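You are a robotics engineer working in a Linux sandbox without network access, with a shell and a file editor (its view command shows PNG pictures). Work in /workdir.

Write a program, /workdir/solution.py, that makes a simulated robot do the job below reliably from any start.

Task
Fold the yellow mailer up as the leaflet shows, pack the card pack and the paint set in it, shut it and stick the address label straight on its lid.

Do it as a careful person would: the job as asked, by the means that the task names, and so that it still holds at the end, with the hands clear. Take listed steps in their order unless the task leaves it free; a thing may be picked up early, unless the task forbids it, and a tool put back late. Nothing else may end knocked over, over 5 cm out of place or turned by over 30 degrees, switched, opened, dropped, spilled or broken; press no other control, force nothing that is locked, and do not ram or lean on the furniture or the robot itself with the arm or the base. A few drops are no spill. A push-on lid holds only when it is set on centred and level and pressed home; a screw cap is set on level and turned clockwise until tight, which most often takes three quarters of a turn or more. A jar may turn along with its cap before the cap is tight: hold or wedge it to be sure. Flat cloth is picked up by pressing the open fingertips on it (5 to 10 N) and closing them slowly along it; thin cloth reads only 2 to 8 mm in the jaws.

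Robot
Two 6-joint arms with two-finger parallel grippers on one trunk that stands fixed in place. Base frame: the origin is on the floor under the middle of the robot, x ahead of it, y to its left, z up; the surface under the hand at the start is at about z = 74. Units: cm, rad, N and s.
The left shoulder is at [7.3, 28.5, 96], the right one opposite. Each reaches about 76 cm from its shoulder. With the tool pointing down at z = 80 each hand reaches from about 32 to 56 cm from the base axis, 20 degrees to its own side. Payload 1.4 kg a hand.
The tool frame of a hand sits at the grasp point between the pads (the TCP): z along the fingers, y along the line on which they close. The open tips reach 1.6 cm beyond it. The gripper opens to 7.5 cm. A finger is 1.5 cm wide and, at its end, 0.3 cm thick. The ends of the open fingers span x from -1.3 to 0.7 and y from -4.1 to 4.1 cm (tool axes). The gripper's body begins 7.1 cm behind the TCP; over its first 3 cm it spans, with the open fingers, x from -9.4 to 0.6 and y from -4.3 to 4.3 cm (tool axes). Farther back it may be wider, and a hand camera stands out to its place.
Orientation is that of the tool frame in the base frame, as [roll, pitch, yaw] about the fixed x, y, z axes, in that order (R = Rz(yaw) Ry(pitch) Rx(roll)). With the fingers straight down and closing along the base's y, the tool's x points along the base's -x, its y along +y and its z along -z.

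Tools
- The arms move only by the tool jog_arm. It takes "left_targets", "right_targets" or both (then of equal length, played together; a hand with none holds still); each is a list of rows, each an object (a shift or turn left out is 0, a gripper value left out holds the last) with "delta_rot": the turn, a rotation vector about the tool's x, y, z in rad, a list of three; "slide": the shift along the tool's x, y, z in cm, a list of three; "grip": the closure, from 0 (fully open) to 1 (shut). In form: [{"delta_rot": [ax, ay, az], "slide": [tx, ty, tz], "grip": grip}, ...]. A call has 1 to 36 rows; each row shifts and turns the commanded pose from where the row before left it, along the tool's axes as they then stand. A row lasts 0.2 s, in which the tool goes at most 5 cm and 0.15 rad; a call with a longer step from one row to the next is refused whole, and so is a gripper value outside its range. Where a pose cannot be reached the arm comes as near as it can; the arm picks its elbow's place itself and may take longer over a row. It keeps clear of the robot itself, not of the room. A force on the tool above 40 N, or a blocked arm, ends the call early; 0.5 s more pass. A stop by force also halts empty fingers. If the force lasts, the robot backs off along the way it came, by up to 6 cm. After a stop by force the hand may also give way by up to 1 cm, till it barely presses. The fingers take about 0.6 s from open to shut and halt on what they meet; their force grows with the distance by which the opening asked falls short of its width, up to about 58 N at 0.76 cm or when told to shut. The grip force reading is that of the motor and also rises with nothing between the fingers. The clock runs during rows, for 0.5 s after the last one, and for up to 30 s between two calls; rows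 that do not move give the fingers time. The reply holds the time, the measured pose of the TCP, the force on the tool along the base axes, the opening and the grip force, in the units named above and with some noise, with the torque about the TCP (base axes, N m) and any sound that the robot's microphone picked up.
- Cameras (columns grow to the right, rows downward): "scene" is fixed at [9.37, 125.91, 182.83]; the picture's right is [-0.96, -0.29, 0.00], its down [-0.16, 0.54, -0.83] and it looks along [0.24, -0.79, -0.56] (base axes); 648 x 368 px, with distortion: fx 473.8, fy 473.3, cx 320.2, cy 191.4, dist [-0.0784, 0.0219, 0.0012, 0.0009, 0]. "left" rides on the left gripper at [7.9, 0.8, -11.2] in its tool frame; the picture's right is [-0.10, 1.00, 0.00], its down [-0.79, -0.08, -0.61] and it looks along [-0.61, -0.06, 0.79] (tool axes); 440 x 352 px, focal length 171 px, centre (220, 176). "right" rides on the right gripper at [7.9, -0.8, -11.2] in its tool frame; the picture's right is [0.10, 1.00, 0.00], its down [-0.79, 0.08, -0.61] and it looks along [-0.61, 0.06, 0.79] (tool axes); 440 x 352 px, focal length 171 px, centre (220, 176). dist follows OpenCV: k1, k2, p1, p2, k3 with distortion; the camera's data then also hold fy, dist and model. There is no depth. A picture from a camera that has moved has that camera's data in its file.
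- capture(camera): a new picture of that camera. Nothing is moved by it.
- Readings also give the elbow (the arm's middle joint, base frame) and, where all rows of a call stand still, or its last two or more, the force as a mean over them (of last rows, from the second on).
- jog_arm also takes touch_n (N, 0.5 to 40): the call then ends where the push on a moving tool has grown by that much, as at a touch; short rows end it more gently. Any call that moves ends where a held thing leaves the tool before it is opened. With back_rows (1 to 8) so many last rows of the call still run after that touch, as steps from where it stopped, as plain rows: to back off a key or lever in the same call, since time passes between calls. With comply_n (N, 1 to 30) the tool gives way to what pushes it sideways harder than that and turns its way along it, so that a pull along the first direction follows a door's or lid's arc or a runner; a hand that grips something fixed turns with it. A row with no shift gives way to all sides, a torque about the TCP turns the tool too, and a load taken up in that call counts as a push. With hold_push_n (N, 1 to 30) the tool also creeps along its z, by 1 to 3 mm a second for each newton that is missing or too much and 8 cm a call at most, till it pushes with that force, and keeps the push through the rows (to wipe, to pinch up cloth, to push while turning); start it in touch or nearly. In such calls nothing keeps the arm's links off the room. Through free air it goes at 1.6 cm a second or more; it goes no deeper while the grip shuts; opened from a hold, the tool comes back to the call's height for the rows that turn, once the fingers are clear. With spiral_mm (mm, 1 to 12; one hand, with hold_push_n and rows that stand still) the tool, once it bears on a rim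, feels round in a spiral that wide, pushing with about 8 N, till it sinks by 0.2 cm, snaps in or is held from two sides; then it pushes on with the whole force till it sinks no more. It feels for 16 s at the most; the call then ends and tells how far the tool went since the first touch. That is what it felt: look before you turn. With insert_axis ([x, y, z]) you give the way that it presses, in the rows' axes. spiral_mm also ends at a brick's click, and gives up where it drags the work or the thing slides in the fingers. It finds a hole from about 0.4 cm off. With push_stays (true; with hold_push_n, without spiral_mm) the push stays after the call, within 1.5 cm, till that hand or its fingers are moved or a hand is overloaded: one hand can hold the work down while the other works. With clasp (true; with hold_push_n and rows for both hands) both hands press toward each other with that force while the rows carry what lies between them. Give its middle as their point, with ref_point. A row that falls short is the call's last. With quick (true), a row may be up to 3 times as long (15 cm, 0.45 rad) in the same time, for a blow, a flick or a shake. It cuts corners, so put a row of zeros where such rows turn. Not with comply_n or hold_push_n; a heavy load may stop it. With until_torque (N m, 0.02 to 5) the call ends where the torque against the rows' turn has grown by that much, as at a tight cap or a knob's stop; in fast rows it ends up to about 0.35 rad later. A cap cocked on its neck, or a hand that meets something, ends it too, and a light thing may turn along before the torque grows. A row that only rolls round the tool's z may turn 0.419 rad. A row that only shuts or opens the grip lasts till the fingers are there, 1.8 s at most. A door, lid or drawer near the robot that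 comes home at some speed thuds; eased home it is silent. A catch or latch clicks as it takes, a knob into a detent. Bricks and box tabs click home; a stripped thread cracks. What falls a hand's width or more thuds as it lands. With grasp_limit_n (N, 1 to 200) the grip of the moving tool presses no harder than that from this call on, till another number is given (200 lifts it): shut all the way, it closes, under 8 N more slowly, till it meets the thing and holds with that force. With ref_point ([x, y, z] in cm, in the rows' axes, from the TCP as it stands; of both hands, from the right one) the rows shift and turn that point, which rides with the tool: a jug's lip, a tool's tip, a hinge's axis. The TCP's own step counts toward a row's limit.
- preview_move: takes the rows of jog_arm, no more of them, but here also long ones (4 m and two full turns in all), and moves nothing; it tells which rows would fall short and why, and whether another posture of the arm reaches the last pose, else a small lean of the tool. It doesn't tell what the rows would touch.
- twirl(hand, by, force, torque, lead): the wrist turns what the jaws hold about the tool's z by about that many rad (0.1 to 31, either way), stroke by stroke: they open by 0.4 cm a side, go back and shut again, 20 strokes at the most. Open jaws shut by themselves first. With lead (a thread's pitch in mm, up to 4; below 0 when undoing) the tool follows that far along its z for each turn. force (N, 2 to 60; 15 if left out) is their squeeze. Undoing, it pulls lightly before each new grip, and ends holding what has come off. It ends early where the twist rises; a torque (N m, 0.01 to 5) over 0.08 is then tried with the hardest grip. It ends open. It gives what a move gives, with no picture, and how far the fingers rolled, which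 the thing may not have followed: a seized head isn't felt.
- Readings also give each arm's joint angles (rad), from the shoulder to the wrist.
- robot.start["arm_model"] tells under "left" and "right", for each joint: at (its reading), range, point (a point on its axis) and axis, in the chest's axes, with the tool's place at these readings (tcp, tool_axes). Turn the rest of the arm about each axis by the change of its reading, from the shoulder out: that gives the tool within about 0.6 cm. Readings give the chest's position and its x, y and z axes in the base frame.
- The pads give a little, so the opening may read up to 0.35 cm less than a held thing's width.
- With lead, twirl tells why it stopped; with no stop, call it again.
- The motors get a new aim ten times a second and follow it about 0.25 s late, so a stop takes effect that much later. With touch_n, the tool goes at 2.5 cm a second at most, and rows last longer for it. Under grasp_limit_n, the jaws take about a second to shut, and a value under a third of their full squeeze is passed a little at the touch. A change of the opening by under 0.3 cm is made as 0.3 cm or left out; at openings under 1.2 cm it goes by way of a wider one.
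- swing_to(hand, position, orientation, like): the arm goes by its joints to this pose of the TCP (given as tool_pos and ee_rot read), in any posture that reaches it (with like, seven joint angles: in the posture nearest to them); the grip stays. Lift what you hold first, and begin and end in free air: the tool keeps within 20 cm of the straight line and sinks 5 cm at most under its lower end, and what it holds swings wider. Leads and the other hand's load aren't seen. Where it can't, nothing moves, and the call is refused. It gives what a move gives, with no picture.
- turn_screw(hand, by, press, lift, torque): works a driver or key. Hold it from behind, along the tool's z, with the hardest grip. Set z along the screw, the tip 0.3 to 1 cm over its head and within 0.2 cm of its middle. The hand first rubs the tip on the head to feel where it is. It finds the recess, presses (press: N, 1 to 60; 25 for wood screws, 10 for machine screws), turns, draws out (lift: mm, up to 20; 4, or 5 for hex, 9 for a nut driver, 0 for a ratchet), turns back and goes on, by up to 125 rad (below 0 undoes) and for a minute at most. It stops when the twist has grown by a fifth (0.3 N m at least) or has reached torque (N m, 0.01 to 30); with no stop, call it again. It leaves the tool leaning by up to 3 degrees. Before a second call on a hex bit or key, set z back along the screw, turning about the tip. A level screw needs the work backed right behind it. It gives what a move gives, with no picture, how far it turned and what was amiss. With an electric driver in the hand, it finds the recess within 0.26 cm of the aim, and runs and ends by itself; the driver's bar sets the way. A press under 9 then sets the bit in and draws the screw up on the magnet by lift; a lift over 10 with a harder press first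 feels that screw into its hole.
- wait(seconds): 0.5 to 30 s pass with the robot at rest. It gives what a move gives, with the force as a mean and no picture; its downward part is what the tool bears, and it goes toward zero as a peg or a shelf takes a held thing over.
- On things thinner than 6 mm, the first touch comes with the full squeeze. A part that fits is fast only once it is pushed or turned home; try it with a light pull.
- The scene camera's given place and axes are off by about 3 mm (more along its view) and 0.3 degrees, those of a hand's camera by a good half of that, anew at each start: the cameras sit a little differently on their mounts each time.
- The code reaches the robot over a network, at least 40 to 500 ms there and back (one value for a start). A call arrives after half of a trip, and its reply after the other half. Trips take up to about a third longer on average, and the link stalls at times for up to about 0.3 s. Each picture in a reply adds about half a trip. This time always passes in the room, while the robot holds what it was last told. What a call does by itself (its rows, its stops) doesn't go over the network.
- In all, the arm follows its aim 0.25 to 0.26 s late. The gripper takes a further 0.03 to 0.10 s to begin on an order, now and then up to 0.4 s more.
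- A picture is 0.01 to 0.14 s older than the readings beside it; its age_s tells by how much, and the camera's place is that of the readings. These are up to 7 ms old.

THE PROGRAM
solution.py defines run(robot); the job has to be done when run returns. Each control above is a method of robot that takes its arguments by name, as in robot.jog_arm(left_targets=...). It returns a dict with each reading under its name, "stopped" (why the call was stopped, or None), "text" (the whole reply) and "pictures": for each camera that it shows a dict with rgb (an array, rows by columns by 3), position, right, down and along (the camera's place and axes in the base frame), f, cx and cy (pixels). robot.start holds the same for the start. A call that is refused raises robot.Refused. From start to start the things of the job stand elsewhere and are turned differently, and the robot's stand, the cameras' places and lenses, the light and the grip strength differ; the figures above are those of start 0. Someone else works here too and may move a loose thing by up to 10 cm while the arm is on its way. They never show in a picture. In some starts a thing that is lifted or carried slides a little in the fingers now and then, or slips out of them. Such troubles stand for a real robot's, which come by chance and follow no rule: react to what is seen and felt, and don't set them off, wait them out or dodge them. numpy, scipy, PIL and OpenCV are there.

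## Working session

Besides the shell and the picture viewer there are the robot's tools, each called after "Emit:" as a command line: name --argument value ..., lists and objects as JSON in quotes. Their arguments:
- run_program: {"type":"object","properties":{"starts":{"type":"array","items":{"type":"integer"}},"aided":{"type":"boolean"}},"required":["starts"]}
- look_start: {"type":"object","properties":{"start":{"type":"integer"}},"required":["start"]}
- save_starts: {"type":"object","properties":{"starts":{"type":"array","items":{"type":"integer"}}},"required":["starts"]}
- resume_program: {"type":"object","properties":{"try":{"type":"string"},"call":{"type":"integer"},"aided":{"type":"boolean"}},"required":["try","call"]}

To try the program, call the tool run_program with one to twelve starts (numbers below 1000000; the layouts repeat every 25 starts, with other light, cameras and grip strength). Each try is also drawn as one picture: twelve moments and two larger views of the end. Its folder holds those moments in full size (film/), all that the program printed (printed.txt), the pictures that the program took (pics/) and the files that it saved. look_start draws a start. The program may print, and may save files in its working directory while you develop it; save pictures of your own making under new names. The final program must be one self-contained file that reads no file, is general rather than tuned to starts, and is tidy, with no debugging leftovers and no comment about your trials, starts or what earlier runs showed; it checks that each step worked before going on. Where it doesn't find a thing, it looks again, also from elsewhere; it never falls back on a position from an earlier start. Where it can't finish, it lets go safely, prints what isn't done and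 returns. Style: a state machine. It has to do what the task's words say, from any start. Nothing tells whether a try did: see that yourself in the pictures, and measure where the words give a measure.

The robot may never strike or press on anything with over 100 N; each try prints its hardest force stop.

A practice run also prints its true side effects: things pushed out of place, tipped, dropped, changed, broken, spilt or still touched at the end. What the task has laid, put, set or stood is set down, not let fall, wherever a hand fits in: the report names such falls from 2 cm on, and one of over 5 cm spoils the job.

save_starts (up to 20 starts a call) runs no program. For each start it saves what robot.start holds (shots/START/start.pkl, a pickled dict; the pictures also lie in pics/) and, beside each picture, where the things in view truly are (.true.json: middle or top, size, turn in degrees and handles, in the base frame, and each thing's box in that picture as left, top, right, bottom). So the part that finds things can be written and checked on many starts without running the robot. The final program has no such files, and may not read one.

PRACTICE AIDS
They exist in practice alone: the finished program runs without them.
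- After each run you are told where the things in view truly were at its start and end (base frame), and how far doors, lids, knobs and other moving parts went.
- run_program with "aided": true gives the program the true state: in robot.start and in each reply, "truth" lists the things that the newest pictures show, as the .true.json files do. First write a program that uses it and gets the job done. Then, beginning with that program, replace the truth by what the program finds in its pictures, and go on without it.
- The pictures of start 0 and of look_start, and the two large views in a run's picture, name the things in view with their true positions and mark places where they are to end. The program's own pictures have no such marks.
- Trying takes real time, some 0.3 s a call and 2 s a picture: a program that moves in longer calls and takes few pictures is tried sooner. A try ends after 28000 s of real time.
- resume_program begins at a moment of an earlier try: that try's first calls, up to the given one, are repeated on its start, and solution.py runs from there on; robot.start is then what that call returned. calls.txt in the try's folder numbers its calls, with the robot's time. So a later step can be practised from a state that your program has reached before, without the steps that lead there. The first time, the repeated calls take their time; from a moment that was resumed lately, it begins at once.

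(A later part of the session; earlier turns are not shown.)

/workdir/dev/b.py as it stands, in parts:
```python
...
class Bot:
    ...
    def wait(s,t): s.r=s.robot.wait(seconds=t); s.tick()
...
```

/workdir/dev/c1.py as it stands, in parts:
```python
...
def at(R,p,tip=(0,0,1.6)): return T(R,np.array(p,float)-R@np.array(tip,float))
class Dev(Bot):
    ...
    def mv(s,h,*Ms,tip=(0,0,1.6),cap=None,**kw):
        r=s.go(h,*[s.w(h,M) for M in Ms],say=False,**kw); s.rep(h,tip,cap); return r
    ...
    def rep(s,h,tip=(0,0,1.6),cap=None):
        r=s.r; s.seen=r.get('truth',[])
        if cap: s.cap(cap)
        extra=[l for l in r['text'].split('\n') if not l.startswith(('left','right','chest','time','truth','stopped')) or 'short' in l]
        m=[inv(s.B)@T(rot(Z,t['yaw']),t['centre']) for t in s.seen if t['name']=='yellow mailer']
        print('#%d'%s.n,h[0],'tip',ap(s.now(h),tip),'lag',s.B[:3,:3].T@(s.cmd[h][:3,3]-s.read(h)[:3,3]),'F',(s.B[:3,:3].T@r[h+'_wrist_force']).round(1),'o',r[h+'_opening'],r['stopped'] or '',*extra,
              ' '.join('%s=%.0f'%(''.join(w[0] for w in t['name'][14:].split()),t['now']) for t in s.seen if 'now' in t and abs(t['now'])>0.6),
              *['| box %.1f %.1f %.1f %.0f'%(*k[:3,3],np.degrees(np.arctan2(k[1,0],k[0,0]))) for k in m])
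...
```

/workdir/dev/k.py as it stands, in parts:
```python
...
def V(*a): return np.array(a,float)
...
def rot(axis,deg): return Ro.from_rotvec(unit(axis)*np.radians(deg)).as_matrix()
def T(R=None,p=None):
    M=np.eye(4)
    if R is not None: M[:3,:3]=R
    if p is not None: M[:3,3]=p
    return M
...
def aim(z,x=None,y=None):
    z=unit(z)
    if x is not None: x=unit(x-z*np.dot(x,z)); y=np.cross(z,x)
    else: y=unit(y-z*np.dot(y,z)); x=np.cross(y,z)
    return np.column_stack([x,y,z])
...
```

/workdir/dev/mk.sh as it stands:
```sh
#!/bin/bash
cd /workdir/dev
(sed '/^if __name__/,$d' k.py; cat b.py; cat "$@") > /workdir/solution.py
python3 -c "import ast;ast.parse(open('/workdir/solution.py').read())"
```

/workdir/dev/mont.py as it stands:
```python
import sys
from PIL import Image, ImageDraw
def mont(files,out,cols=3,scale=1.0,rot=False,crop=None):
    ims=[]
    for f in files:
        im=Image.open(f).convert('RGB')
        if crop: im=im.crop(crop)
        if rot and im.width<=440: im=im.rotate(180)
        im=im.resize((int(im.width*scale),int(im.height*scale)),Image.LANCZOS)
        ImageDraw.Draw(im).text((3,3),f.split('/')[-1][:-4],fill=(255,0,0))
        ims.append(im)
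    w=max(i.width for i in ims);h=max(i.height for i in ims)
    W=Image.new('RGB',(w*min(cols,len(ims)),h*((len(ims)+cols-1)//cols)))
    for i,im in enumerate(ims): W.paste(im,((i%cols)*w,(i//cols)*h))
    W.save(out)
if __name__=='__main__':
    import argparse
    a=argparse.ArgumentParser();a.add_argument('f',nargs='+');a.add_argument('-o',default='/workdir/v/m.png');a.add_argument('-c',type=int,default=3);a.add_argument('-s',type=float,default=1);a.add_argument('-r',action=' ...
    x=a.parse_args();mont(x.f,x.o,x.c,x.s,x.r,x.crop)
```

Emit:
run_program --starts '[1,26,51,76,101,126]' --aided true

```text
start 1: the program ran to its end; ended at 27 s after 14 calls; force stops 0; side effects: none; picture: runs/012_start1/film.png
truly, at the start (base frame, cm): yellow mailer middle [36.7, 1.4, 74.1], turned -88.0 degrees; card pack middle [44.5, -31.8, 76.0], turned -172.0 degrees; yellow mailer inside top [37.1, 1.4, 74.3], turned -88.0 degrees; paint set middle [45.1, -41.8, 76.0], turned -179.0 degrees; address label middle [42.7, 30.3, 81.5], turned -73.0 degrees; yellow mailer left front ear middle [27.6, 12.8, 74.1], turned to -0.0 degrees (shut 90.0, open 0.0); yellow mailer left outer wall middle [36.4, 13.8, 74.1], turned to -0.0 degrees (shut 90.0, open 0.0); yellow mailer left wall top middle [36.3, 17.2, 74.1], turned to 0.0 degrees (shut 90.0, open 0.0); yellow mailer front wall middle [27.8, 1.2, 74.1], turned to 0.0 degrees (shut 90.0, open 0.0); yellow mailer left inner wall middle [36.2, 20.5, 74.1], turned to 0.0 degrees (shut 90.0, open 0.0); yellow mailer left back ear middle [45.2, 13.3, 74.1], turned to 0.0 degrees (shut 90.0, open 0.0); yellow mailer back wall middle [45.7, 1.7, 74.1], turned to -0.0 degrees (shut 90.0, open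 0.0); yellow mailer right inner wall middle [37.2, -17.7, 74.1], turned to 0.0 degrees (shut 90.0, open 0.0); yellow mailer right wall top middle [37.1, -14.3, 74.1], turned to 0.0 degrees (shut 90.0, open 0.0); yellow mailer right front ear middle [28.2, -10.4, 74.1], turned to -0.0 degrees (shut 90.0, open 0.0); yellow mailer right outer wall middle [37.1, -11.0, 74.1], turned to -0.0 degrees (shut 90.0, open 0.0)
truly, at the end (base frame, cm): yellow mailer middle [36.7, 1.4, 74.2], turned -88.0 degrees; card pack middle [44.5, -31.8, 76.0], turned -172.0 degrees; yellow mailer inside top [37.1, 1.4, 74.3], turned -88.0 degrees; paint set middle [45.1, -41.8, 76.0], turned -179.0 degrees; address label middle [42.7, 30.3, 81.5], turned -73.0 degrees; yellow mailer front wall middle [27.9, 1.2, 75.0], turned to 15.8 degrees (shut 90.0, open 0.0); yellow mailer right front ear middle [28.3, -10.4, 74.9], turned to 0.0 degrees (shut 90.0, open 0.0); yellow mailer right outer wall middle [37.0, -11.0, 74.2], turned to 0.1 degrees (shut 90.0, open 0.0); yellow mailer right wall top middle [37.1, -14.4, 74.2], turned to -0.0 degrees (shut 90.0, open 0.0); yellow mailer left front ear middle [27.7, 12.8, 74.9], turned to -0.0 degrees (shut 90.0, open 0.0); yellow mailer right inner wall middle [37.2, -17.7, 74.2], turned to -0.0 degrees (shut 90.0, open 0.0); yellow mailer back wall middle [45.7, 1.7, 74.2], turned to -0.0 degrees (shut 90.0, open 0.0); yellow mailer right back ear middle [45.8, -9.9, 74.2], turned to 0.0 degrees (shut 90.0, open 0.0); yellow mailer left outer wall middle [36.4, 13.8, 74.2], turned to 0.0 degrees (shut 90.0, open 0.0); yellow mailer left wall top middle [36.3, 17.2, 74.2], turned to 0.0 degrees (shut 90.0, open 0.0); yellow mailer left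 back ear middle [45.2, 13.3, 74.2], turned to 0.0 degrees (shut 90.0, open 0.0)
truly, parts that move: yellow mailer left front ear turns from 90 (shut) to 0 (open) degrees: -0 at the start, -0 to -0 on the way, -0 at the end; yellow mailer left outer wall turns from 90 (shut) to 0 (open) degrees: -0 at the start, -0 to -0 on the way, 0 at the end; yellow mailer left wall top turns from 90 (shut) to 0 (open) degrees: 0 at the start, 0 to 0 on the way, 0 at the end; yellow mailer front wall turns from 90 (shut) to 0 (open) degrees: 0 at the start, 0 to 41.9 on the way, 15.8 at the end; yellow mailer left inner wall turns from 90 (shut) to 0 (open) degrees: 0 at the start, 0 to 0 on the way, -0 at the end; yellow mailer left back ear turns from 90 (shut) to 0 (open) degrees: 0 at the start, 0 to 0 on the way, 0 at the end; yellow mailer back wall turns from 90 (shut) to 0 (open) degrees: -0 at the start, -0 to -0 on the way, -0 at the end; yellow mailer right inner wall turns from 90 (shut) to 0 (open) degrees: 0 at the start, 0 to 0 on the way, -0 at the end
#2 r tip [ 4.73 -5.    4.51] lag [ 0.28 -0.11 -0.51] F [ 1.9 -0.7  1.2] o 7.5   | box 0.0 0.0 0.1 0
#4 r tip [ 4.78 -5.04  0.04] lag [ 0.2  -0.08 -1.55] F [ 2.6 -2.4 10.7] o 7.49   | box 0.0 0.0 0.1 0
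#5 r tip [ 4.87 -5.35 -0.03] lag [ 0.13  0.23 -1.49] F [ 0.5 -2.7  9.7] o 5.59   | box 0.0 0.0 0.2 -1
#6 r tip [ 4.84 -5.39 -0.06] lag [ 0.16 -0.07 -1.36] F [ 0.8 -3.4  6.6] o 5.57  fw=4 | box 0.0 0.0 0.2 -1
#7 r tip [ 4.82 -5.42 -0.09] lag [ 0.19 -0.04 -1.34] F [-1.  -1.   4.9] o 5.57  fw=12 | box 0.0 0.0 0.1 -1
#8 r tip [ 4.92 -5.52 -0.15] lag [ 0.1   0.06 -1.3 ] F [ 0.5 -4.1  5.6] o 5.57  fw=21 | box 0.0 0.0 0.1 -1
#9 r tip [ 4.9  -5.54 -0.17] lag [ 0.12  0.08 -1.29] F [ 1.4 -2.5  4.5] o 5.57  fw=31 | box 0.0 0.0 0.1 -1
#10 r tip [ 4.89 -5.56 -0.21] lag [ 0.13  0.07 -1.29] F [ 2.7 -4.   4.5] o 5.56  fw=42 | box 0.0 0.0 0.1 -1
#12 r tip [ 4.89 -6.01  0.34] lag [ 0.15  0.44 -1.87] F [ 0.4 -1.1  1.9] o 7.43  fw=16 | box 0.0 0.0 0.2 0
  !! ik margin right -0.18870285925996932 [ 0.74  1.05  0.92  1.72  1.12 -0.98]
#13 r tip [ 4.91 -5.92  0.67] lag [0. 0. 0.] F [-2.8  1.6 -2.1] o 7.45  right hand out of reach, approached as far as the arm can: row 2 (row 2: joint 4 at its end (1 is at the shoulder); short by 2.1 cm and 0.0 rad) fw=16 | box 0.0 0.0 0.2 0
#14 r tip [ 4.89 -8.75  3.13] lag [-0.01 -0.01 -0.02] F [-2.8  1.7 -0.7] o 7.45  fw=16 | box 0.0 0.0 0.2 0

start 26: the program ran to its end; ended at 27 s after 14 calls; force stops 0; side effects: none; picture: runs/012_start26/film.png
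truly, at the start (base frame, cm): yellow mailer middle [36.7, 1.4, 74.1], turned -88.0 degrees; card pack middle [44.5, -31.8, 76.0], turned -172.0 degrees; yellow mailer inside top [37.1, 1.4, 74.3], turned -88.0 degrees; paint set middle [45.1, -41.8, 76.0], turned -179.0 degrees; address label middle [42.7, 30.3, 81.5], turned -73.0 degrees; yellow mailer right inner wall middle [37.2, -17.7, 74.1], turned to 0.0 degrees (shut 90.0, open 0.0); yellow mailer front wall middle [27.8, 1.2, 74.1], turned to 0.0 degrees (shut 90.0, open 0.0); yellow mailer left front ear middle [27.6, 12.8, 74.1], turned to -0.0 degrees (shut 90.0, open 0.0); yellow mailer left outer wall middle [36.4, 13.8, 74.1], turned to -0.0 degrees (shut 90.0, open 0.0); yellow mailer right wall top middle [37.1, -14.3, 74.1], turned to 0.0 degrees (shut 90.0, open 0.0); yellow mailer left wall top middle [36.3, 17.2, 74.1], turned to 0.0 degrees (shut 90.0, open 0.0); yellow mailer right outer wall middle [37.1, -11.0, 74.1], turned to -0.0 degrees (shut 90.0, open 0.0); yellow mailer right front ear middle [28.2, -10.4, 74.1], turned to -0.0 degrees (shut 90.0, open 0.0); yellow mailer left inner wall middle [36.2, 20.5, 74.1], turned to 0.0 degrees (shut 90.0, open 0.0); yellow mailer back wall middle [45.7, 1.7, 74.1], turned to -0.0 degrees (shut 90.0, open 0.0); yellow mailer left back ear middle [45.2, 13.3, 74.1], turned to 0.0 degrees (shut 90.0, open 0.0)
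truly, at the end (base frame, cm): yellow mailer middle [37.0, 1.4, 74.2], turned -88.0 degrees; card pack middle [44.5, -31.8, 76.0], turned -172.0 degrees; yellow mailer inside top [37.4, 1.4, 74.3], turned -88.0 degrees; paint set middle [45.1, -41.8, 76.0], turned -179.0 degrees; address label middle [42.7, 30.3, 81.5], turned -73.0 degrees; yellow mailer front wall middle [28.0, 1.1, 74.2], turned to 1.8 degrees (shut 90.0, open 0.0); yellow mailer right front ear middle [28.5, -10.5, 74.2], turned to 0.2 degrees (shut 90.0, open 0.0); yellow mailer right outer wall middle [37.3, -11.0, 74.2], turned to 0.1 degrees (shut 90.0, open 0.0); yellow mailer right wall top middle [37.4, -14.4, 74.2], turned to -0.0 degrees (shut 90.0, open 0.0); yellow mailer right inner wall middle [37.5, -17.7, 74.2], turned to -0.0 degrees (shut 90.0, open 0.0); yellow mailer left front ear middle [27.8, 12.7, 74.2], turned to 0.3 degrees (shut 90.0, open 0.0); yellow mailer back wall middle [45.9, 1.6, 74.2], turned to -0.3 degrees (shut 90.0, open 0.0); yellow mailer right back ear middle [46.1, -10.0, 74.2], turned to 0.0 degrees (shut 90.0, open 0.0); yellow mailer left outer wall middle [36.6, 13.8, 74.2], turned to 0.2 degrees (shut 90.0, open 0.0); yellow mailer left wall top middle [36.5, 17.2, 74.2], turned to 0.0 degrees (shut 90.0, open 0.0); yellow mailer left inner wall middle [36.4, 20.5, 74.2], turned to -0.0 degrees (shut 90.0, open 0.0)
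truly, parts that move: yellow mailer right inner wall turns from 90 (shut) to 0 (open) degrees: 0 at the start, 0 to 0 on the way, -0 at the end; yellow mailer front wall turns from 90 (shut) to 0 (open) degrees: 0 at the start, 0 to 10.1 on the way, 1.8 at the end; yellow mailer left front ear turns from 90 (shut) to 0 (open) degrees: -0 at the start, -0 to 0.3 on the way, 0.3 at the end; yellow mailer left outer wall turns from 90 (shut) to 0 (open) degrees: -0 at the start, -0 to 0.3 on the way, 0.2 at the end; yellow mailer right wall top turns from 90 (shut) to 0 (open) degrees: 0 at the start, 0 to 0 on the way, -0 at the end; yellow mailer left wall top turns from 90 (shut) to 0 (open) degrees: 0 at the start, 0 to 0 on the way, 0 at the end; yellow mailer right outer wall turns from 90 (shut) to 0 (open) degrees: -0 at the start, -0 to 0.2 on the way, 0.1 at the end; yellow mailer right front ear turns from 90 (shut) to 0 (open) degrees: -0 at the start, -0 to 0.2 on the way, 0.2 at the end
#2 r tip [ 4.84 -4.99  4.14] lag [ 0.16 -0.11 -0.13] F [1.3 1.  1.2] o 7.5   | box 0.0 0.0 0.1 0
#4 r tip [ 4.71 -4.96 -0.02] lag [ 0.26 -0.17 -2.5 ] F [ 2.3 -1.3 15.1] o 7.5   | box 0.0 0.0 0.1 0
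#5 r tip [ 4.82 -5.19 -0.09] lag [ 0.17  0.05 -2.44] F [-0.1 -1.3 15.9] o 6.19   | box -0.0 -0.1 0.2 -1
#6 r tip [ 4.74 -5.29 -0.16] lag [ 0.26 -0.17 -2.23] F [ 1.9 -3.6 11.2] o 5.86  fw=3 | box -0.1 0.0 0.1 0
#7 r tip [ 4.74 -5.31 -0.18] lag [ 0.26 -0.13 -2.23] F [-0.4 -2.4 11.9] o 5.73  fw=10 | box -0.1 0.0 0.1 0
#8 r tip [ 4.68 -5.23 -0.5 ] lag [ 0.31 -0.25 -1.96] F [ 1.4 -1.7  8. ] o 4.21  fw=2 | box -0.1 -0.4 0.2 -1
#9 r tip [ 4.65 -5.19 -1.03] lag [ 0.32 -0.27 -1.44] F [0.4 0.1 3.4] o 2.32  fw=2 | box -0.1 -0.8 0.2 -1
#10 r tip [ 4.75 -5.44 -1.88] lag [ 0.24 -0.03 -0.61] F [ 3.4 -4.3  1.7] o 0.0  fw=2 | box -0.0 -1.0 0.2 -1
#12 r tip [ 4.76 -7.43  0.2 ] lag [ 0.39  1.66 -2.82] F [ 2.1 -5.5  6.4] o 7.44   | box -0.2 -0.1 0.2 -1
  !! ik margin right -0.18870285925996977 [ 0.74  1.05  0.92  1.72  1.12 -0.98]
#13 r tip [ 5.2  -6.18  1.44] lag [0. 0. 0.] F [-3.3  4.6 -1.7] o 7.5  right hand out of reach, approached as far as the arm can: row 2 (row 2: joint 4 at its end (1 is at the shoulder); short by 1.0 cm and 0.0 rad) fw=2 | box 0.0 0.3 0.2 0
#14 r tip [ 5.16 -8.99  3.89] lag [-0.02 -0.02  0.  ] F [-1.4  1.7 -0.1] o 7.5  fw=2 | box 0.0 0.3 0.2 0

start 51: the program ran to its end; ended at 17 s after 10 calls; force stops 0; side effects: parcel is still touched; picture: runs/012_start51/film.png
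truly, at the start (base frame, cm): yellow mailer middle [36.7, 1.4, 74.1], turned -88.0 degrees; card pack middle [44.5, -31.8, 76.0], turned -172.0 degrees; yellow mailer inside top [37.1, 1.4, 74.3], turned -88.0 degrees; paint set middle [45.1, -41.8, 76.0], turned -179.0 degrees; address label middle [42.7, 30.3, 81.5], turned -73.0 degrees; yellow mailer right inner wall middle [37.2, -17.7, 74.1], turned to 0.0 degrees (shut 90.0, open 0.0); yellow mailer right wall top middle [37.1, -14.3, 74.1], turned to 0.0 degrees (shut 90.0, open 0.0); yellow mailer right outer wall middle [37.1, -11.0, 74.1], turned to -0.0 degrees (shut 90.0, open 0.0); yellow mailer right front ear middle [28.2, -10.4, 74.1], turned to -0.0 degrees (shut 90.0, open 0.0); yellow mailer right back ear middle [45.8, -9.9, 74.1], turned to 0.0 degrees (shut 90.0, open 0.0); yellow mailer left front ear middle [27.6, 12.8, 74.1], turned to -0.0 degrees (shut 90.0, open 0.0); yellow mailer front wall middle [27.8, 1.2, 74.1], turned to 0.0 degrees (shut 90.0, open 0.0); yellow mailer left outer wall middle [36.4, 13.8, 74.1], turned to -0.0 degrees (shut 90.0, open 0.0); small goods board middle [44.8, -36.8, 74.5], turned -176.0 degrees; yellow mailer left wall top middle [36.3, 17.2, 74.1], turned to 0.0 degrees (shut 90.0, open 0.0); yellow mailer right lid wing middle [54.8, -8.5, 74.1], turned to 0.0 degrees (shut 90.0, open 0.0)
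truly, at the end (base frame, cm): yellow mailer middle [36.9, 1.3, 74.1], turned -88.0 degrees; card pack middle [44.5, -31.8, 76.0], turned -172.0 degrees; yellow mailer inside top [37.3, 1.3, 74.3], turned -88.0 degrees; paint set middle [45.1, -41.8, 76.0], turned -179.0 degrees; address label middle [42.7, 30.3, 81.5], turned -73.0 degrees; yellow mailer front wall middle [28.0, 0.9, 74.2], turned to 0.0 degrees (shut 90.0, open 0.0); yellow mailer right front ear middle [28.6, -10.7, 74.2], turned to 0.0 degrees (shut 90.0, open 0.0); yellow mailer back wall middle [45.9, 1.7, 74.1], turned to 0.0 degrees (shut 90.0, open 0.0); yellow mailer left outer wall middle [36.4, 13.7, 74.2], turned to 0.0 degrees (shut 90.0, open 0.0); yellow mailer left back ear middle [45.2, 13.3, 74.2], turned to 0.0 degrees (shut 90.0, open 0.0); yellow mailer left wall top middle [36.2, 17.1, 74.2], turned to -0.0 degrees (shut 90.0, open 0.0); yellow mailer right outer wall middle [37.4, -11.1, 74.1], turned to 0.0 degrees (shut 90.0, open 0.0); yellow mailer left front ear middle [27.6, 12.5, 74.2], turned to 0.0 degrees (shut 90.0, open 0.0); yellow mailer left inner wall middle [36.1, 20.4, 74.2], turned to -0.0 degrees (shut 90.0, open 0.0); yellow mailer right wall top middle [37.6, -14.5, 74.2], turned to -0.0 degrees (shut 90.0, open 0.0); yellow mailer lid middle [54.6, 2.1, 74.2], turned to -0.0 degrees (shut 90.0, open 0.0)
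truly, parts that move: yellow mailer right inner wall turns from 90 (shut) to 0 (open) degrees: 0 at the start, 0 to 0 on the way, 0 at the end; yellow mailer right wall top turns from 90 (shut) to 0 (open) degrees: 0 at the start, 0 to 0 on the way, -0 at the end; yellow mailer right outer wall turns from 90 (shut) to 0 (open) degrees: -0 at the start, -0 to -0 on the way, 0 at the end; yellow mailer right front ear turns from 90 (shut) to 0 (open) degrees: -0 at the start, -0 to -0 on the way, 0 at the end; yellow mailer right back ear turns from 90 (shut) to 0 (open) degrees: 0 at the start, 0 to 0 on the way, 0 at the end; yellow mailer left front ear turns from 90 (shut) to 0 (open) degrees: -0 at the start, -0 to -0 on the way, 0 at the end; yellow mailer front wall turns from 90 (shut) to 0 (open) degrees: 0 at the start, 0 to 0 on the way, 0 at the end; yellow mailer left outer wall turns from 90 (shut) to 0 (open) degrees: -0 at the start, -0 to -0 on the way, 0 at the end
#1 l tip [-3.82  2.2   4.53] lag [-0.17 -0.19 -0.53] F [ 0.2 -0.1  1.6] o 0.0   | box 0.0 0.0 0.1 0
#2 l tip [-3.7   2.23  0.6 ] lag [-0.27 -0.23 -2.18] F [-3.5 -1.8 10.4] o 0.0   | box 0.0 0.0 0.1 0
#3 r tip [  4.83 -10.77   4.85] lag [ 0.13 -0.04 -0.38] F [-1.1  0.9  0.6] o 3.03   | box 0.0 0.0 0.1 0
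#4 r tip [  4.78 -12.94  -0.17] lag [ 0.2  -0.07 -0.43] F [0.9 0.3 1.5] o 3.03   | box 0.0 0.0 0.1 0
#6 r tip [  5.09 -11.58  -0.24] lag [-0.09  1.07 -0.32] F [ 1.9 -4.   2.2] o 3.03   | box 0.0 0.1 0.1 0
#7 r tip [  5.49 -11.19   0.29] lag [-0.45  0.7   0.75] F [-0.8  0.2 -1.4] o 3.03   | box 0.1 0.2 0.1 0
#8 r tip [  5.45 -10.86   1.41] lag [-0.41  0.39  0.63] F [-0.3  1.  -2.3] o 7.48   | box 0.1 0.2 0.1 0
#10 r tip [ 5.42 -9.38  1.7 ] lag [-0.39  0.38  0.62] F [ 0.6 -0.2 -1.7] o 7.48   | box 0.1 0.2 0.1 0

start 76: the program ran to its end; ended at 17 s after 10 calls; force stops 0; side effects: parcel is still touched; picture: runs/012_start76/film.png
truly, at the start (base frame, cm): yellow mailer middle [36.7, 1.4, 74.1], turned -88.0 degrees; card pack middle [44.5, -31.8, 76.0], turned -172.0 degrees; yellow mailer inside top [37.1, 1.4, 74.3], turned -88.0 degrees; paint set middle [45.1, -41.8, 76.0], turned -179.0 degrees; address label middle [42.7, 30.3, 81.5], turned -73.0 degrees; yellow mailer right inner wall middle [37.2, -17.7, 74.1], turned to 0.0 degrees (shut 90.0, open 0.0); yellow mailer right wall top middle [37.1, -14.3, 74.1], turned to 0.0 degrees (shut 90.0, open 0.0); yellow mailer right outer wall middle [37.1, -11.0, 74.1], turned to -0.0 degrees (shut 90.0, open 0.0); yellow mailer right front ear middle [28.2, -10.4, 74.1], turned to -0.0 degrees (shut 90.0, open 0.0); yellow mailer right back ear middle [45.8, -9.9, 74.1], turned to 0.0 degrees (shut 90.0, open 0.0); yellow mailer front wall middle [27.8, 1.2, 74.1], turned to 0.0 degrees (shut 90.0, open 0.0); yellow mailer left front ear middle [27.6, 12.8, 74.1], turned to -0.0 degrees (shut 90.0, open 0.0); small goods board middle [44.8, -36.8, 74.5], turned -176.0 degrees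; yellow mailer left outer wall middle [36.4, 13.8, 74.1], turned to -0.0 degrees (shut 90.0, open 0.0); yellow mailer right lid wing middle [54.8, -8.5, 74.1], turned to 0.0 degrees (shut 90.0, open 0.0); yellow mailer back wall middle [45.7, 1.7, 74.1], turned to -0.0 degrees (shut 90.0, open 0.0)
truly, at the end (base frame, cm): yellow mailer middle [37.5, 1.1, 74.1], turned -85.0 degrees; card pack middle [44.5, -31.8, 76.0], turned -172.0 degrees; yellow mailer inside top [37.9, 1.2, 74.3], turned -85.0 degrees; paint set middle [45.1, -41.8, 76.0], turned -179.0 degrees; address label middle [42.7, 30.3, 81.5], turned -73.0 degrees; yellow mailer front wall middle [28.6, 0.4, 74.2], turned to 0.3 degrees (shut 90.0, open 0.0); yellow mailer right front ear middle [29.6, -11.2, 74.2], turned to 0.0 degrees (shut 90.0, open 0.0); yellow mailer back wall middle [46.4, 1.9, 74.1], turned to 0.0 degrees (shut 90.0, open 0.0); yellow mailer left outer wall middle [36.5, 13.5, 74.2], turned to 0.0 degrees (shut 90.0, open 0.0); yellow mailer left back ear middle [45.3, 13.4, 74.2], turned to 0.0 degrees (shut 90.0, open 0.0); yellow mailer left wall top middle [36.2, 16.9, 74.2], turned to -0.0 degrees (shut 90.0, open 0.0); yellow mailer right outer wall middle [38.5, -11.2, 74.2], turned to 0.0 degrees (shut 90.0, open 0.0); yellow mailer left front ear middle [27.7, 12.0, 74.2], turned to 0.0 degrees (shut 90.0, open 0.0); yellow mailer left inner wall middle [35.9, 20.2, 74.2], turned to -0.0 degrees (shut 90.0, open 0.0); yellow mailer right wall top middle [38.8, -14.6, 74.2], turned to -0.0 degrees (shut 90.0, open 0.0); yellow mailer lid middle [55.2, 2.6, 74.2], turned to -0.0 degrees (shut 90.0, open 0.0)
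truly, parts that move: yellow mailer right inner wall turns from 90 (shut) to 0 (open) degrees: 0 at the start, 0 to 0 on the way, 0 at the end; yellow mailer right wall top turns from 90 (shut) to 0 (open) degrees: 0 at the start, 0 to 0 on the way, -0 at the end; yellow mailer right outer wall turns from 90 (shut) to 0 (open) degrees: -0 at the start, -0 to -0 on the way, 0 at the end; yellow mailer right front ear turns from 90 (shut) to 0 (open) degrees: -0 at the start, -0 to -0 on the way, 0 at the end; yellow mailer right back ear turns from 90 (shut) to 0 (open) degrees: 0 at the start, 0 to 0 on the way, 0 at the end; yellow mailer front wall turns from 90 (shut) to 0 (open) degrees: 0 at the start, 0 to 0.3 on the way, 0.3 at the end; yellow mailer left front ear turns from 90 (shut) to 0 (open) degrees: -0 at the start, -0 to -0 on the way, 0 at the end; yellow mailer left outer wall turns from 90 (shut) to 0 (open) degrees: -0 at the start, -0 to -0 on the way, 0 at the end
#1 l tip [-3.63  2.06  4.42] lag [-0.37 -0.05 -0.42] F [0.2 0.9 1. ] o 0.0   | box 0.0 0.0 0.1 0
#2 l tip [-3.69  2.03  0.58] lag [-0.28 -0.03 -2.15] F [-3.1  0.1  9.3] o 0.0   | box 0.0 0.0 0.1 0
#3 r tip [  4.75 -10.8    4.94] lag [ 0.22 -0.   -0.48] F [-0.3  0.4  2.1] o 3.04   | box 0.0 0.0 0.1 0
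#4 r tip [  4.65 -12.86  -0.21] lag [ 0.32 -0.15 -0.4 ] F [0.6 0.1 3.9] o 3.04   | box 0.0 0.0 0.1 0
#6 r tip [  5.18 -11.18  -0.25] lag [-0.15  2.1  -0.26] F [ 1.1 -5.8  5.5] o 3.09   | box 0.1 0.4 0.1 1
#7 r tip [  5.6  -10.69   0.12] lag [-0.55  1.63  0.97] F [-0.  -1.5 -1.6] o 3.08   | box 0.3 0.8 0.1 3
#8 r tip [ 5.23 -9.49  1.43] lag [-0.2   0.52  0.59] F [ 0.3 -0.6 -0.7] o 7.5   | box 0.3 0.8 0.1 3
#10 r tip [ 5.21 -8.01  1.72] lag [-0.19  0.51  0.59] F [-0.2  0.  -1.1] o 7.5   | box 0.3 0.8 0.1 3

start 101: the program ran to its end; ended at 16 s after 10 calls; force stops 0; side effects: parcel is still touched; picture: runs/012_start101/film.png
truly, at the start (base frame, cm): yellow mailer middle [36.7, 1.4, 74.1], turned -88.0 degrees; card pack middle [44.5, -31.8, 76.0], turned -172.0 degrees; yellow mailer inside top [37.1, 1.4, 74.3], turned -88.0 degrees; paint set middle [45.1, -41.8, 76.0], turned -179.0 degrees; address label middle [42.7, 30.3, 81.5], turned -73.0 degrees; yellow mailer left front ear middle [27.6, 12.8, 74.1], turned to -0.0 degrees (shut 90.0, open 0.0); yellow mailer front wall middle [27.8, 1.2, 74.1], turned to 0.0 degrees (shut 90.0, open 0.0); yellow mailer right front ear middle [28.2, -10.4, 74.1], turned to -0.0 degrees (shut 90.0, open 0.0); yellow mailer right inner wall middle [37.2, -17.7, 74.1], turned to 0.0 degrees (shut 90.0, open 0.0); yellow mailer right wall top middle [37.1, -14.3, 74.1], turned to 0.0 degrees (shut 90.0, open 0.0); yellow mailer right outer wall middle [37.1, -11.0, 74.1], turned to -0.0 degrees (shut 90.0, open 0.0); yellow mailer left outer wall middle [36.4, 13.8, 74.1], turned to -0.0 degrees (shut 90.0, open 0.0); yellow mailer left wall top middle [36.3, 17.2, 74.1], turned to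 0.0 degrees (shut 90.0, open 0.0); yellow mailer left inner wall middle [36.2, 20.5, 74.1], turned to 0.0 degrees (shut 90.0, open 0.0); yellow mailer right back ear middle [45.8, -9.9, 74.1], turned to 0.0 degrees (shut 90.0, open 0.0); yellow mailer left back ear middle [45.2, 13.3, 74.1], turned to 0.0 degrees (shut 90.0, open 0.0)
truly, at the end (base frame, cm): yellow mailer middle [36.9, 1.3, 74.1], turned -88.0 degrees; card pack middle [44.5, -31.8, 76.0], turned -172.0 degrees; yellow mailer inside top [37.3, 1.4, 74.3], turned -88.0 degrees; paint set middle [45.1, -41.8, 76.0], turned -179.0 degrees; address label middle [42.7, 30.3, 81.5], turned -73.0 degrees; yellow mailer front wall middle [28.0, 1.0, 74.1], turned to 0.0 degrees (shut 90.0, open 0.0); yellow mailer right front ear middle [28.5, -10.6, 74.2], turned to 0.0 degrees (shut 90.0, open 0.0); yellow mailer back wall middle [45.8, 1.7, 74.1], turned to 0.0 degrees (shut 90.0, open 0.0); yellow mailer left outer wall middle [36.4, 13.7, 74.2], turned to 0.0 degrees (shut 90.0, open 0.0); yellow mailer left back ear middle [45.2, 13.3, 74.2], turned to 0.0 degrees (shut 90.0, open 0.0); yellow mailer left wall top middle [36.3, 17.1, 74.2], turned to -0.0 degrees (shut 90.0, open 0.0); yellow mailer left front ear middle [27.6, 12.6, 74.2], turned to 0.0 degrees (shut 90.0, open 0.0); yellow mailer right outer wall middle [37.4, -11.0, 74.2], turned to 0.0 degrees (shut 90.0, open 0.0); yellow mailer left inner wall middle [36.1, 20.4, 74.2], turned to -0.0 degrees (shut 90.0, open 0.0); yellow mailer right wall top middle [37.5, -14.4, 74.2], turned to -0.0 degrees (shut 90.0, open 0.0); yellow mailer lid middle [54.6, 2.0, 74.2], turned to 0.0 degrees (shut 90.0, open 0.0)
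truly, parts that move: yellow mailer left front ear turns from 90 (shut) to 0 (open) degrees: -0 at the start, -0 to -0 on the way, 0 at the end; yellow mailer front wall turns from 90 (shut) to 0 (open) degrees: 0 at the start, 0 to 0 on the way, 0 at the end; yellow mailer right front ear turns from 90 (shut) to 0 (open) degrees: -0 at the start, -0 to -0 on the way, 0 at the end; yellow mailer right inner wall turns from 90 (shut) to 0 (open) degrees: 0 at the start, 0 to 0 on the way, 0 at the end; yellow mailer right wall top turns from 90 (shut) to 0 (open) degrees: 0 at the start, 0 to 0 on the way, -0 at the end; yellow mailer right outer wall turns from 90 (shut) to 0 (open) degrees: -0 at the start, -0 to -0 on the way, 0 at the end; yellow mailer left outer wall turns from 90 (shut) to 0 (open) degrees: -0 at the start, -0 to -0 on the way, 0 at the end; yellow mailer left wall top turns from 90 (shut) to 0 (open) degrees: 0 at the start, 0 to 0 on the way, -0 at the end
#1 l tip [-3.85  2.08  4.49] lag [-0.15 -0.08 -0.5 ] F [-0.7 -1.   1.3] o 0.0   | box 0.0 0.0 0.1 0
#2 l tip [-3.69  2.19  0.59] lag [-0.28 -0.19 -2.17] F [-3.1 -2.2  9.4] o 0.0   | box 0.0 0.0 0.1 0
#3 r tip [  4.8  -10.9    5.25] lag [ 0.16 -0.03 -0.41] F [-0.6  0.   1.4] o 3.02   | box 0.0 0.0 0.1 0
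#4 r tip [  4.73 -13.    -0.18] lag [ 0.24 -0.02 -0.43] F [-0.5 -0.5  2.9] o 3.02   | box 0.0 0.0 0.1 0
#6 r tip [  4.89 -12.73  -0.23] lag [ 0.12  2.15 -0.33] F [ 2.2 -8.2  8.1] o 3.08   | box 0.0 0.0 0.1 0
#7 r tip [  5.31 -11.07   0.41] lag [-0.29  0.58  0.62] F [-1.   0.  -2.7] o 3.02   | box 0.1 0.2 0.1 0
#8 r tip [  5.24 -10.93   1.39] lag [-0.22  0.45  0.63] F [-0.6 -0.5 -2.1] o 7.5   | box 0.1 0.2 0.1 0
#10 r tip [ 5.23 -9.52  1.93] lag [-0.21  0.45  0.62] F [-0.9 -0.2 -1.1] o 7.5   | box 0.1 0.2 0.1 0

start 126: the program ran to its end; ended at 19 s after 10 calls; force stops 0; side effects: parcel is still touched; picture: runs/012_start126/film.png
truly, at the start (base frame, cm): yellow mailer middle [36.7, 1.4, 74.1], turned -88.0 degrees; card pack middle [44.5, -31.8, 76.0], turned -172.0 degrees; yellow mailer inside top [37.1, 1.4, 74.3], turned -88.0 degrees; paint set middle [45.1, -41.8, 76.0], turned -179.0 degrees; address label middle [42.7, 30.3, 81.5], turned -73.0 degrees; yellow mailer right inner wall middle [37.2, -17.7, 74.1], turned to 0.0 degrees (shut 90.0, open 0.0); yellow mailer right wall top middle [37.1, -14.3, 74.1], turned to 0.0 degrees (shut 90.0, open 0.0); yellow mailer right outer wall middle [37.1, -11.0, 74.1], turned to -0.0 degrees (shut 90.0, open 0.0); small goods board middle [44.8, -36.8, 74.5], turned -176.0 degrees; yellow mailer right back ear middle [45.8, -9.9, 74.1], turned to 0.0 degrees (shut 90.0, open 0.0); yellow mailer right front ear middle [28.2, -10.4, 74.1], turned to -0.0 degrees (shut 90.0, open 0.0); yellow mailer left front ear middle [27.6, 12.8, 74.1], turned to -0.0 degrees (shut 90.0, open 0.0); yellow mailer front wall middle [27.8, 1.2, 74.1], turned to 0.0 degrees (shut 90.0, open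 0.0); yellow mailer left outer wall middle [36.4, 13.8, 74.1], turned to -0.0 degrees (shut 90.0, open 0.0); yellow mailer left wall top middle [36.3, 17.2, 74.1], turned to 0.0 degrees (shut 90.0, open 0.0); yellow mailer right lid wing middle [54.8, -8.5, 74.1], turned to 0.0 degrees (shut 90.0, open 0.0)
truly, at the end (base frame, cm): yellow mailer middle [37.2, 1.2, 74.1], turned -86.0 degrees; card pack middle [44.5, -31.8, 76.0], turned -172.0 degrees; yellow mailer inside top [37.6, 1.3, 74.3], turned -86.0 degrees; paint set middle [45.1, -41.8, 76.0], turned -179.0 degrees; address label middle [42.7, 30.3, 81.5], turned -73.0 degrees; yellow mailer front wall middle [28.3, 0.7, 74.1], turned to 0.0 degrees (shut 90.0, open 0.0); yellow mailer right front ear middle [29.1, -10.9, 74.2], turned to 0.0 degrees (shut 90.0, open 0.0); yellow mailer back wall middle [46.1, 1.8, 74.1], turned to 0.0 degrees (shut 90.0, open 0.0); yellow mailer left outer wall middle [36.4, 13.6, 74.2], turned to 0.0 degrees (shut 90.0, open 0.0); yellow mailer left back ear middle [45.2, 13.4, 74.2], turned to 0.0 degrees (shut 90.0, open 0.0); yellow mailer left wall top middle [36.2, 17.0, 74.2], turned to -0.0 degrees (shut 90.0, open 0.0); yellow mailer right outer wall middle [37.9, -11.2, 74.1], turned to 0.0 degrees (shut 90.0, open 0.0); yellow mailer left front ear middle [27.6, 12.3, 74.2], turned to 0.0 degrees (shut 90.0, open 0.0); yellow mailer left inner wall middle [35.9, 20.3, 74.2], turned to -0.0 degrees (shut 90.0, open 0.0); yellow mailer right wall top middle [38.2, -14.5, 74.2], turned to -0.0 degrees (shut 90.0, open 0.0); yellow mailer lid middle [54.9, 2.4, 74.2], turned to -0.0 degrees (shut 90.0, open 0.0)
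truly, parts that move: yellow mailer right inner wall turns from 90 (shut) to 0 (open) degrees: 0 at the start, 0 to 0 on the way, 0 at the end; yellow mailer right wall top turns from 90 (shut) to 0 (open) degrees: 0 at the start, 0 to 0 on the way, -0 at the end; yellow mailer right outer wall turns from 90 (shut) to 0 (open) degrees: -0 at the start, -0 to -0 on the way, 0 at the end; yellow mailer right back ear turns from 90 (shut) to 0 (open) degrees: 0 at the start, 0 to 0 on the way, 0 at the end; yellow mailer right front ear turns from 90 (shut) to 0 (open) degrees: -0 at the start, -0 to -0 on the way, 0 at the end; yellow mailer left front ear turns from 90 (shut) to 0 (open) degrees: -0 at the start, -0 to -0 on the way, 0 at the end; yellow mailer front wall turns from 90 (shut) to 0 (open) degrees: 0 at the start, 0 to 0 on the way, 0 at the end; yellow mailer left outer wall turns from 90 (shut) to 0 (open) degrees: -0 at the start, -0 to -0 on the way, 0 at the end
#1 l tip [-3.98  2.16  4.45] lag [-0.02 -0.15 -0.45] F [0.2 0.7 0. ] o 0.0   | box 0.0 0.0 0.1 0
#2 l tip [-3.78  2.14  0.59] lag [-0.2  -0.14 -2.17] F [-3.5 -0.8  9.5] o 0.0   | box 0.0 0.0 0.1 0
#3 r tip [  4.7  -10.99   5.29] lag [ 0.26  0.06 -0.45] F [0.8 0.3 1. ] o 3.01   | box 0.0 0.0 0.1 0
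#4 r tip [  4.78 -13.02  -0.21] lag [ 0.19 -0.   -0.4 ] F [ 2.3 -1.7  2.7] o 3.01   | box 0.0 0.0 0.1 0
#6 r tip [  5.   -12.69  -0.26] lag [ 0.04  3.51 -0.26] F [  0.5 -11.   10.3] o 3.08   | box 0.0 0.0 0.1 0
#7 r tip [ 5.4  -9.63  0.55] lag [-0.37  0.63  0.48] F [ 1.2 -0.3 -1.3] o 3.01   | box 0.2 0.5 0.1 2
#8 r tip [ 5.17 -9.17  1.67] lag [-0.15  0.23  0.33] F [-0.7 -0.2 -1.5] o 7.49   | box 0.2 0.5 0.1 2
#10 r tip [ 5.16 -7.78  2.24] lag [-0.14  0.23  0.32] F [-0.2  0.  -1.3] o 7.49   | box 0.2 0.5 0.1 2
```

```bash
cd /workdir/dev; cat > e5.py <<'EOF'
def tiltX(a): return aim(rot(X,a)@-Z,x=X)   # a>0: fingers point to +Y (body toward -Y)
def wall(th,r=3.,x=4.5,dz=0):
    d=V(0,-np.cos(np.radians(th)),np.sin(np.radians(th)))
    return T(aim(-d,x=X),V(x,-5.91,.15+dz)+r*d)
def run(robot):
    b=Dev(robot,('012_start1',14)); h='right'
    out=V(0,2.25,1.6)
    b.mv(h,at(tiltX(0),[4.5,-13,7],out),at(tiltX(30),[4.5,-13.5,3],out),grip=.4,tip=out)
    b.mv(h,at(tiltX(30),[4.5,-12.3,.1],out),tip=out,v=1,cap='right')
    b.mv(h,at(tiltX(30),[4.5,-10.5,.3],out),at(tiltX(30),[4.5,-9,1],out),tip=out,v=1)
    b.mv(h,wall(60,3.5),grip=1,grasp_limit_n=30,v=.5)
    b.mv(h,wall(60,3.5),grip=1,cap='right')
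    last=60
    for th in (60,75,90,105,120,130):
        b.mv(h,*[wall(a,3.5) for a in np.arange(last,th+1,5)],grip=1)
        b.mv(h,wall(th,3.5),grip=.1); b.wait(1); b.rep(h)
        b.mv(h,wall(th-15,3.5)); b.mv(h,wall(th-15,3.5),grip=1); last=th-15
    b.mv(h,wall(90,3.5),cap='scene')
    for dz in (3,6,10): b.mv(h,wall(90,3.5,dz=dz),v=1,cap='scene')
    b.mv(h,wall(90,3.5),v=1)
    b.mv(h,wall(90,3.5),grip=.1); b.wait(20); b.rep(h)
EOF
./mk.sh c1.py e5.py
```

```text
(no output)
```

Emit:
resume_program --try "012_start1" --call 14 --aided true

```text
start 1: the program ran to its end; ended at 122 s after 48 calls; force stops 0; side effects: none; picture: runs/013_start1/film.png
truly, at the start (base frame, cm): yellow mailer middle [36.7, 1.4, 74.1], turned -88.0 degrees; card pack middle [44.5, -31.8, 76.0], turned -172.0 degrees; yellow mailer inside top [37.1, 1.4, 74.3], turned -88.0 degrees; paint set middle [45.1, -41.8, 76.0], turned -179.0 degrees; address label middle [42.7, 30.3, 81.5], turned -73.0 degrees; yellow mailer left front ear middle [27.6, 12.8, 74.1], turned to -0.0 degrees (shut 90.0, open 0.0); yellow mailer left outer wall middle [36.4, 13.8, 74.1], turned to -0.0 degrees (shut 90.0, open 0.0); yellow mailer left wall top middle [36.3, 17.2, 74.1], turned to 0.0 degrees (shut 90.0, open 0.0); yellow mailer front wall middle [27.8, 1.2, 74.1], turned to 0.0 degrees (shut 90.0, open 0.0); yellow mailer left inner wall middle [36.2, 20.5, 74.1], turned to 0.0 degrees (shut 90.0, open 0.0); yellow mailer left back ear middle [45.2, 13.3, 74.1], turned to 0.0 degrees (shut 90.0, open 0.0); yellow mailer back wall middle [45.7, 1.7, 74.1], turned to -0.0 degrees (shut 90.0, open 0.0); yellow mailer right inner wall middle [37.2, -17.7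, 74.1], turned to 0.0 degrees (shut 90.0, open 0.0); yellow mailer right wall top middle [37.1, -14.3, 74.1], turned to 0.0 degrees (shut 90.0, open 0.0); yellow mailer right front ear middle [28.2, -10.4, 74.1], turned to -0.0 degrees (shut 90.0, open 0.0); yellow mailer right outer wall middle [37.1, -11.0, 74.1], turned to -0.0 degrees (shut 90.0, open 0.0)
truly, at the end (base frame, cm): yellow mailer middle [40.4, 1.5, 74.2], turned -86.0 degrees; card pack middle [44.5, -31.8, 76.0], turned -172.0 degrees; yellow mailer inside top [40.8, 1.5, 74.3], turned -86.0 degrees; paint set middle [45.1, -41.8, 76.0], turned -179.0 degrees; address label middle [42.7, 30.3, 81.5], turned -73.0 degrees; yellow mailer front wall middle [31.5, 0.8, 74.8], turned to 12.4 degrees (shut 90.0, open 0.0); yellow mailer right front ear middle [32.5, -10.7, 74.8], turned to 0.0 degrees (shut 90.0, open 0.0); yellow mailer right outer wall middle [41.3, -10.9, 74.2], turned to 0.0 degrees (shut 90.0, open 0.0); yellow mailer right wall top middle [41.5, -14.3, 74.2], turned to -0.0 degrees (shut 90.0, open 0.0); yellow mailer left front ear middle [30.8, 12.4, 74.8], turned to -0.0 degrees (shut 90.0, open 0.0); yellow mailer right inner wall middle [41.7, -17.6, 74.2], turned to -0.0 degrees (shut 90.0, open 0.0); yellow mailer back wall middle [49.3, 2.1, 74.2], turned to -0.2 degrees (shut 90.0, open 0.0); yellow mailer left outer wall middle [39.5, 13.8, 74.2], turned to 0.0 degrees (shut 90.0, open 0.0); yellow mailer right back ear middle [50.0, -9.5, 74.2], turned to 0.0 degrees (shut 90.0, open 0.0); yellow mailer left wall top middle [39.2, 17.2, 74.2], turned to 0.0 degrees (shut 90.0, open 0.0); yellow mailer left back ear middle [48.3, 13.7, 74.2], turned to 0.0 degrees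 (shut 90.0, open 0.0)
truly, parts that move: yellow mailer left front ear turns from 90 (shut) to 0 (open) degrees: -0 at the start, -0 to -0 on the way, -0 at the end; yellow mailer left outer wall turns from 90 (shut) to 0 (open) degrees: -0 at the start, -0 to -0 on the way, 0 at the end; yellow mailer left wall top turns from 90 (shut) to 0 (open) degrees: 0 at the start, 0 to 0 on the way, 0 at the end; yellow mailer front wall turns from 90 (shut) to 0 (open) degrees: 0 at the start, 0 to 41.9 on the way, 12.4 at the end; yellow mailer left inner wall turns from 90 (shut) to 0 (open) degrees: 0 at the start, 0 to 0 on the way, 0 at the end; yellow mailer left back ear turns from 90 (shut) to 0 (open) degrees: 0 at the start, 0 to 0 on the way, 0 at the end; yellow mailer back wall turns from 90 (shut) to 0 (open) degrees: -0 at the start, -0.2 to 0.5 on the way, -0.2 at the end; yellow mailer right inner wall turns from 90 (shut) to 0 (open) degrees: 0 at the start, 0 to 0 on the way, -0 at the end
 o 6.78  fw=13 | box -0.2 4.0 0.2 2
#40 r tip [ 4.45 -5.84  1.91] lag [ 0.02 -0.16  0.15] F [-2.8  2.7 -1.9] o 6.78  fw=13 | box -0.2 4.0 0.2 2
#41 r tip [ 4.59 -5.96  1.91] lag [-0.1  -0.02  0.16] F [ 1.4 -0.3 -1.2] o 0.0  fw=13 | box -0.2 4.0 0.2 2
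#42 r tip [ 4.38 -4.92  2.36] lag [ 0.09 -0.07 -0.55] F [ 3.9 -5.4  1.2] o 0.0  fw=13 | box -0.2 4.0 0.2 2
#43 r tip [ 4.36 -4.9   2.25] lag [ 0.11 -0.09 -0.43] F [ 1.4 -1.4  0.3] o 6.78  fw=13 | box -0.2 4.0 0.2 2
#44 r tip [ 4.36 -4.9   2.25] lag [ 0.11 -0.09 -0.43] F [ 0.7 -0.8  0.1] o 6.78  fw=13 | box -0.2 4.0 0.2 2
#45 r tip [ 4.46 -5.37  1.76] lag [ 0.01 -0.12  0.26] F [-2.9  2.9 -2.2] o 6.78  fw=13 | box -0.2 4.0 0.2 2
#46 r tip [ 4.62 -5.39  1.78] lag [-0.14 -0.1   0.24] F [-0.4  0.5 -1.1] o 0.0  fw=13 | box -0.2 4.0 0.2 2
  !! ik margin right -0.2094809814728813 [ 0.7   1.42  0.55  1.75  1.14 -1.01]
#47 r tip [ 4.31 -4.88  2.28] lag [0. 0. 0.] F [ 2.5 -2.6  0.5] o 0.0  right hand out of reach, approached as far as the arm can: row 6 (row 6: joint 4 at its end (1 is at the shoulder); short by 0.4 cm and 0.087 rad) fw=13 | box -0.2 4.0 0.2 2
  !! ik margin right -0.20948098147287886 [ 0.7   1.42  0.55  1.75  1.14 -1.01]
#48 r tip [ 4.39 -5.28  2.4 ] lag [0. 0. 0.] F [-2.9  1.8  2.5] o 6.76  right hand out of reach, approached as far as the arm can: row 1 (row 1: joint 4 at its end (1 is at the shoulder); short by 0.8 cm and 0.087 rad) fw=12 | box -0.2 4.0 0.2 2
#49 r tip [ 4.4  -5.28  2.4 ] lag [-0.01  0.    0.  ] F [-2.6  2.7  1.5] o 6.76  fw=12 | box -0.2 4.0 0.2 2
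#50 r tip [ 4.38 -5.58  1.87] lag [0.11 0.43 0.02] F [-3.4  1.1  3.5] o 6.75  fw=12 | box -0.2 4.0 0.2 2
#51 r tip [ 4.56 -4.97  1.33] lag [-0.06 -0.13  0.54] F [0.1 0.9 0. ] o 0.0  fw=12 | box -0.1 3.8 0.2 2
#53 r tip [ 4.65 -5.7   1.18] lag [-0.14 -0.22  0.88] F [-2.1  3.4 -1.2] o 0.0  fw=12 | box 0.0 3.7 0.2 2
#55 r tip [ 4.94 -5.92  3.75] lag [-0.41 -0.01  1.32] F [-0.4  0.4 -1.2] o 0.0  fw=12 | box 0.0 3.7 0.2 2
#57 r tip [ 4.86 -5.92  6.81] lag [-0.33 -0.    1.26] F [-1.  -0.2 -2.1] o 0.0  fw=12 | box 0.0 3.7 0.2 2
#59 r tip [ 4.82 -5.9  10.8 ] lag [-0.29 -0.03  1.26] F [-0.3 -0.4 -1.5] o 0.0  fw=12 | box 0.0 3.7 0.2 2
#60 r tip [ 4.35 -5.5   1.86] lag [ 0.13 -0.41  0.19] F [-0.8  0.8  1.8] o 0.0  fw=12 | box 0.0 3.7 0.2 2
#61 r tip [ 4.39 -5.51  1.83] lag [ 0.09 -0.4   0.22] F [ 0.7 -0.6  1.4] o 6.71  fw=12 | box 0.0 3.7 0.2 2
#62 r tip [ 4.43 -5.55  1.76] lag [ 0.06 -0.36  0.29] F [ 0.9 -0.2  1.4] o 6.71  fw=12 | box 0.0 3.7 0.2 2
```

```bash
cd /workdir; head -12 runs/013_start1/printed.txt | cut -c1-200; ls runs/013_start1/pics | head -30; python3 dev/mont.py runs/012_start1/pics/*_right.png runs/013_start1/pics/01*_right.png runs/013_start1/pics/02*_right.png -r -s 1.2 -c 3 -o v/a.png
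```

```text
#15 r tip [  4.89 -13.11   4.5 ] lag [0. 0. 0.] F [-1.8  1.5 -0.4] o 4.35  right hand out of reach, approached as far as the arm can: row 10 (row 10: the arm would meet the robot's body; short by 0.5 
#17 r tip [  4.29 -12.13   0.66] lag [ 0.16 -0.16 -0.58] F [ 0.1 -0.   0.8] o 4.35  fw=16 | box 0.0 0.0 0.2 0
#18 r tip [ 4.76 -9.25  1.09] lag [-0.26  0.26 -0.1 ] F [ 1.1 -0.9  0.3] o 4.35  fw=16 | box -0.1 2.0 0.3 0
#19 r tip [ 4.54 -7.03  2.17] lag [-0.06  0.18 -0.38] F [ 0.9 -0.3  1. ] o 1.5  fw=16 | box -0.3 3.6 0.2 1
#21 r tip [ 4.54 -7.03  2.17] lag [-0.06  0.18 -0.38] F [ 0.7 -0.8  0.6] o 0.0  fw=16 | box -0.3 3.6 0.2 1
#22 r tip [ 4.54 -7.03  2.17] lag [-0.06  0.18 -0.38] F [ 0.8 -0.7  1.2] o 0.0  fw=16 | box -0.3 3.6 0.2 1
#23 r tip [ 4.54 -7.02  2.17] lag [-0.06  0.17 -0.38] F [ 1.6 -0.4  0.2] o 6.71  fw=16 | box -0.3 3.6 0.2 1
#24 r tip [ 4.53 -7.01  2.17] lag [-0.05  0.16 -0.38] F [ 1.2 -0.8  0.7] o 6.71  fw=16 | box -0.3 3.6 0.2 1
#25 r tip [ 4.2  -7.12  2.21] lag [ 0.27 -0.21 -0.78] F [-1.  -0.3  1. ] o 6.71  fw=16 | box -0.3 3.6 0.2 1
#26 r tip [ 4.28 -7.19  1.97] lag [ 0.19 -0.13 -0.53] F [0.3 0.8 0.2] o 0.0  fw=16 | box -0.2 3.9 0.2 2
#27 r tip [ 4.24 -6.31  2.58] lag [ 0.21 -0.14 -0.61] F [ 1.9 -2.2 -0.1] o 0.0  fw=13 | box -0.2 3.9 0.2 2
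#28 r tip [ 4.33 -6.38  2.49] lag [ 0.14 -0.09 -0.52] F [ 1.3 -0.8  1.2] o 6.79  fw=13 | box -0.2 3.9 0.2 2
022_right.json
022_right.png
027_right.json
027_right.png
068_scene.json
068_scene.png
070_scene.json
070_scene.png
072_scene.json
072_scene.png
074_scene.json
074_scene.pngTraceback (most recent call last):
  File "/workdir/dev/mont.py", line 19, in <module>
    x=a.parse_args();mont(x.f,x.o,x.c,x.s,x.r,x.crop)
                     ~~~~^^^^^^^^^^^^^^^^^^^^^^^^^^^^
  File "/workdir/dev/mont.py", line 6, in mont
    im=Image.open(f).convert('RGB')
       ~~~~~~~~~~^^^
    fp = builtins.open(filename, "rb")
FileNotFoundError: [Errno 2] No such file or directory: 'runs/013_start1/pics/01*_right.png'
```

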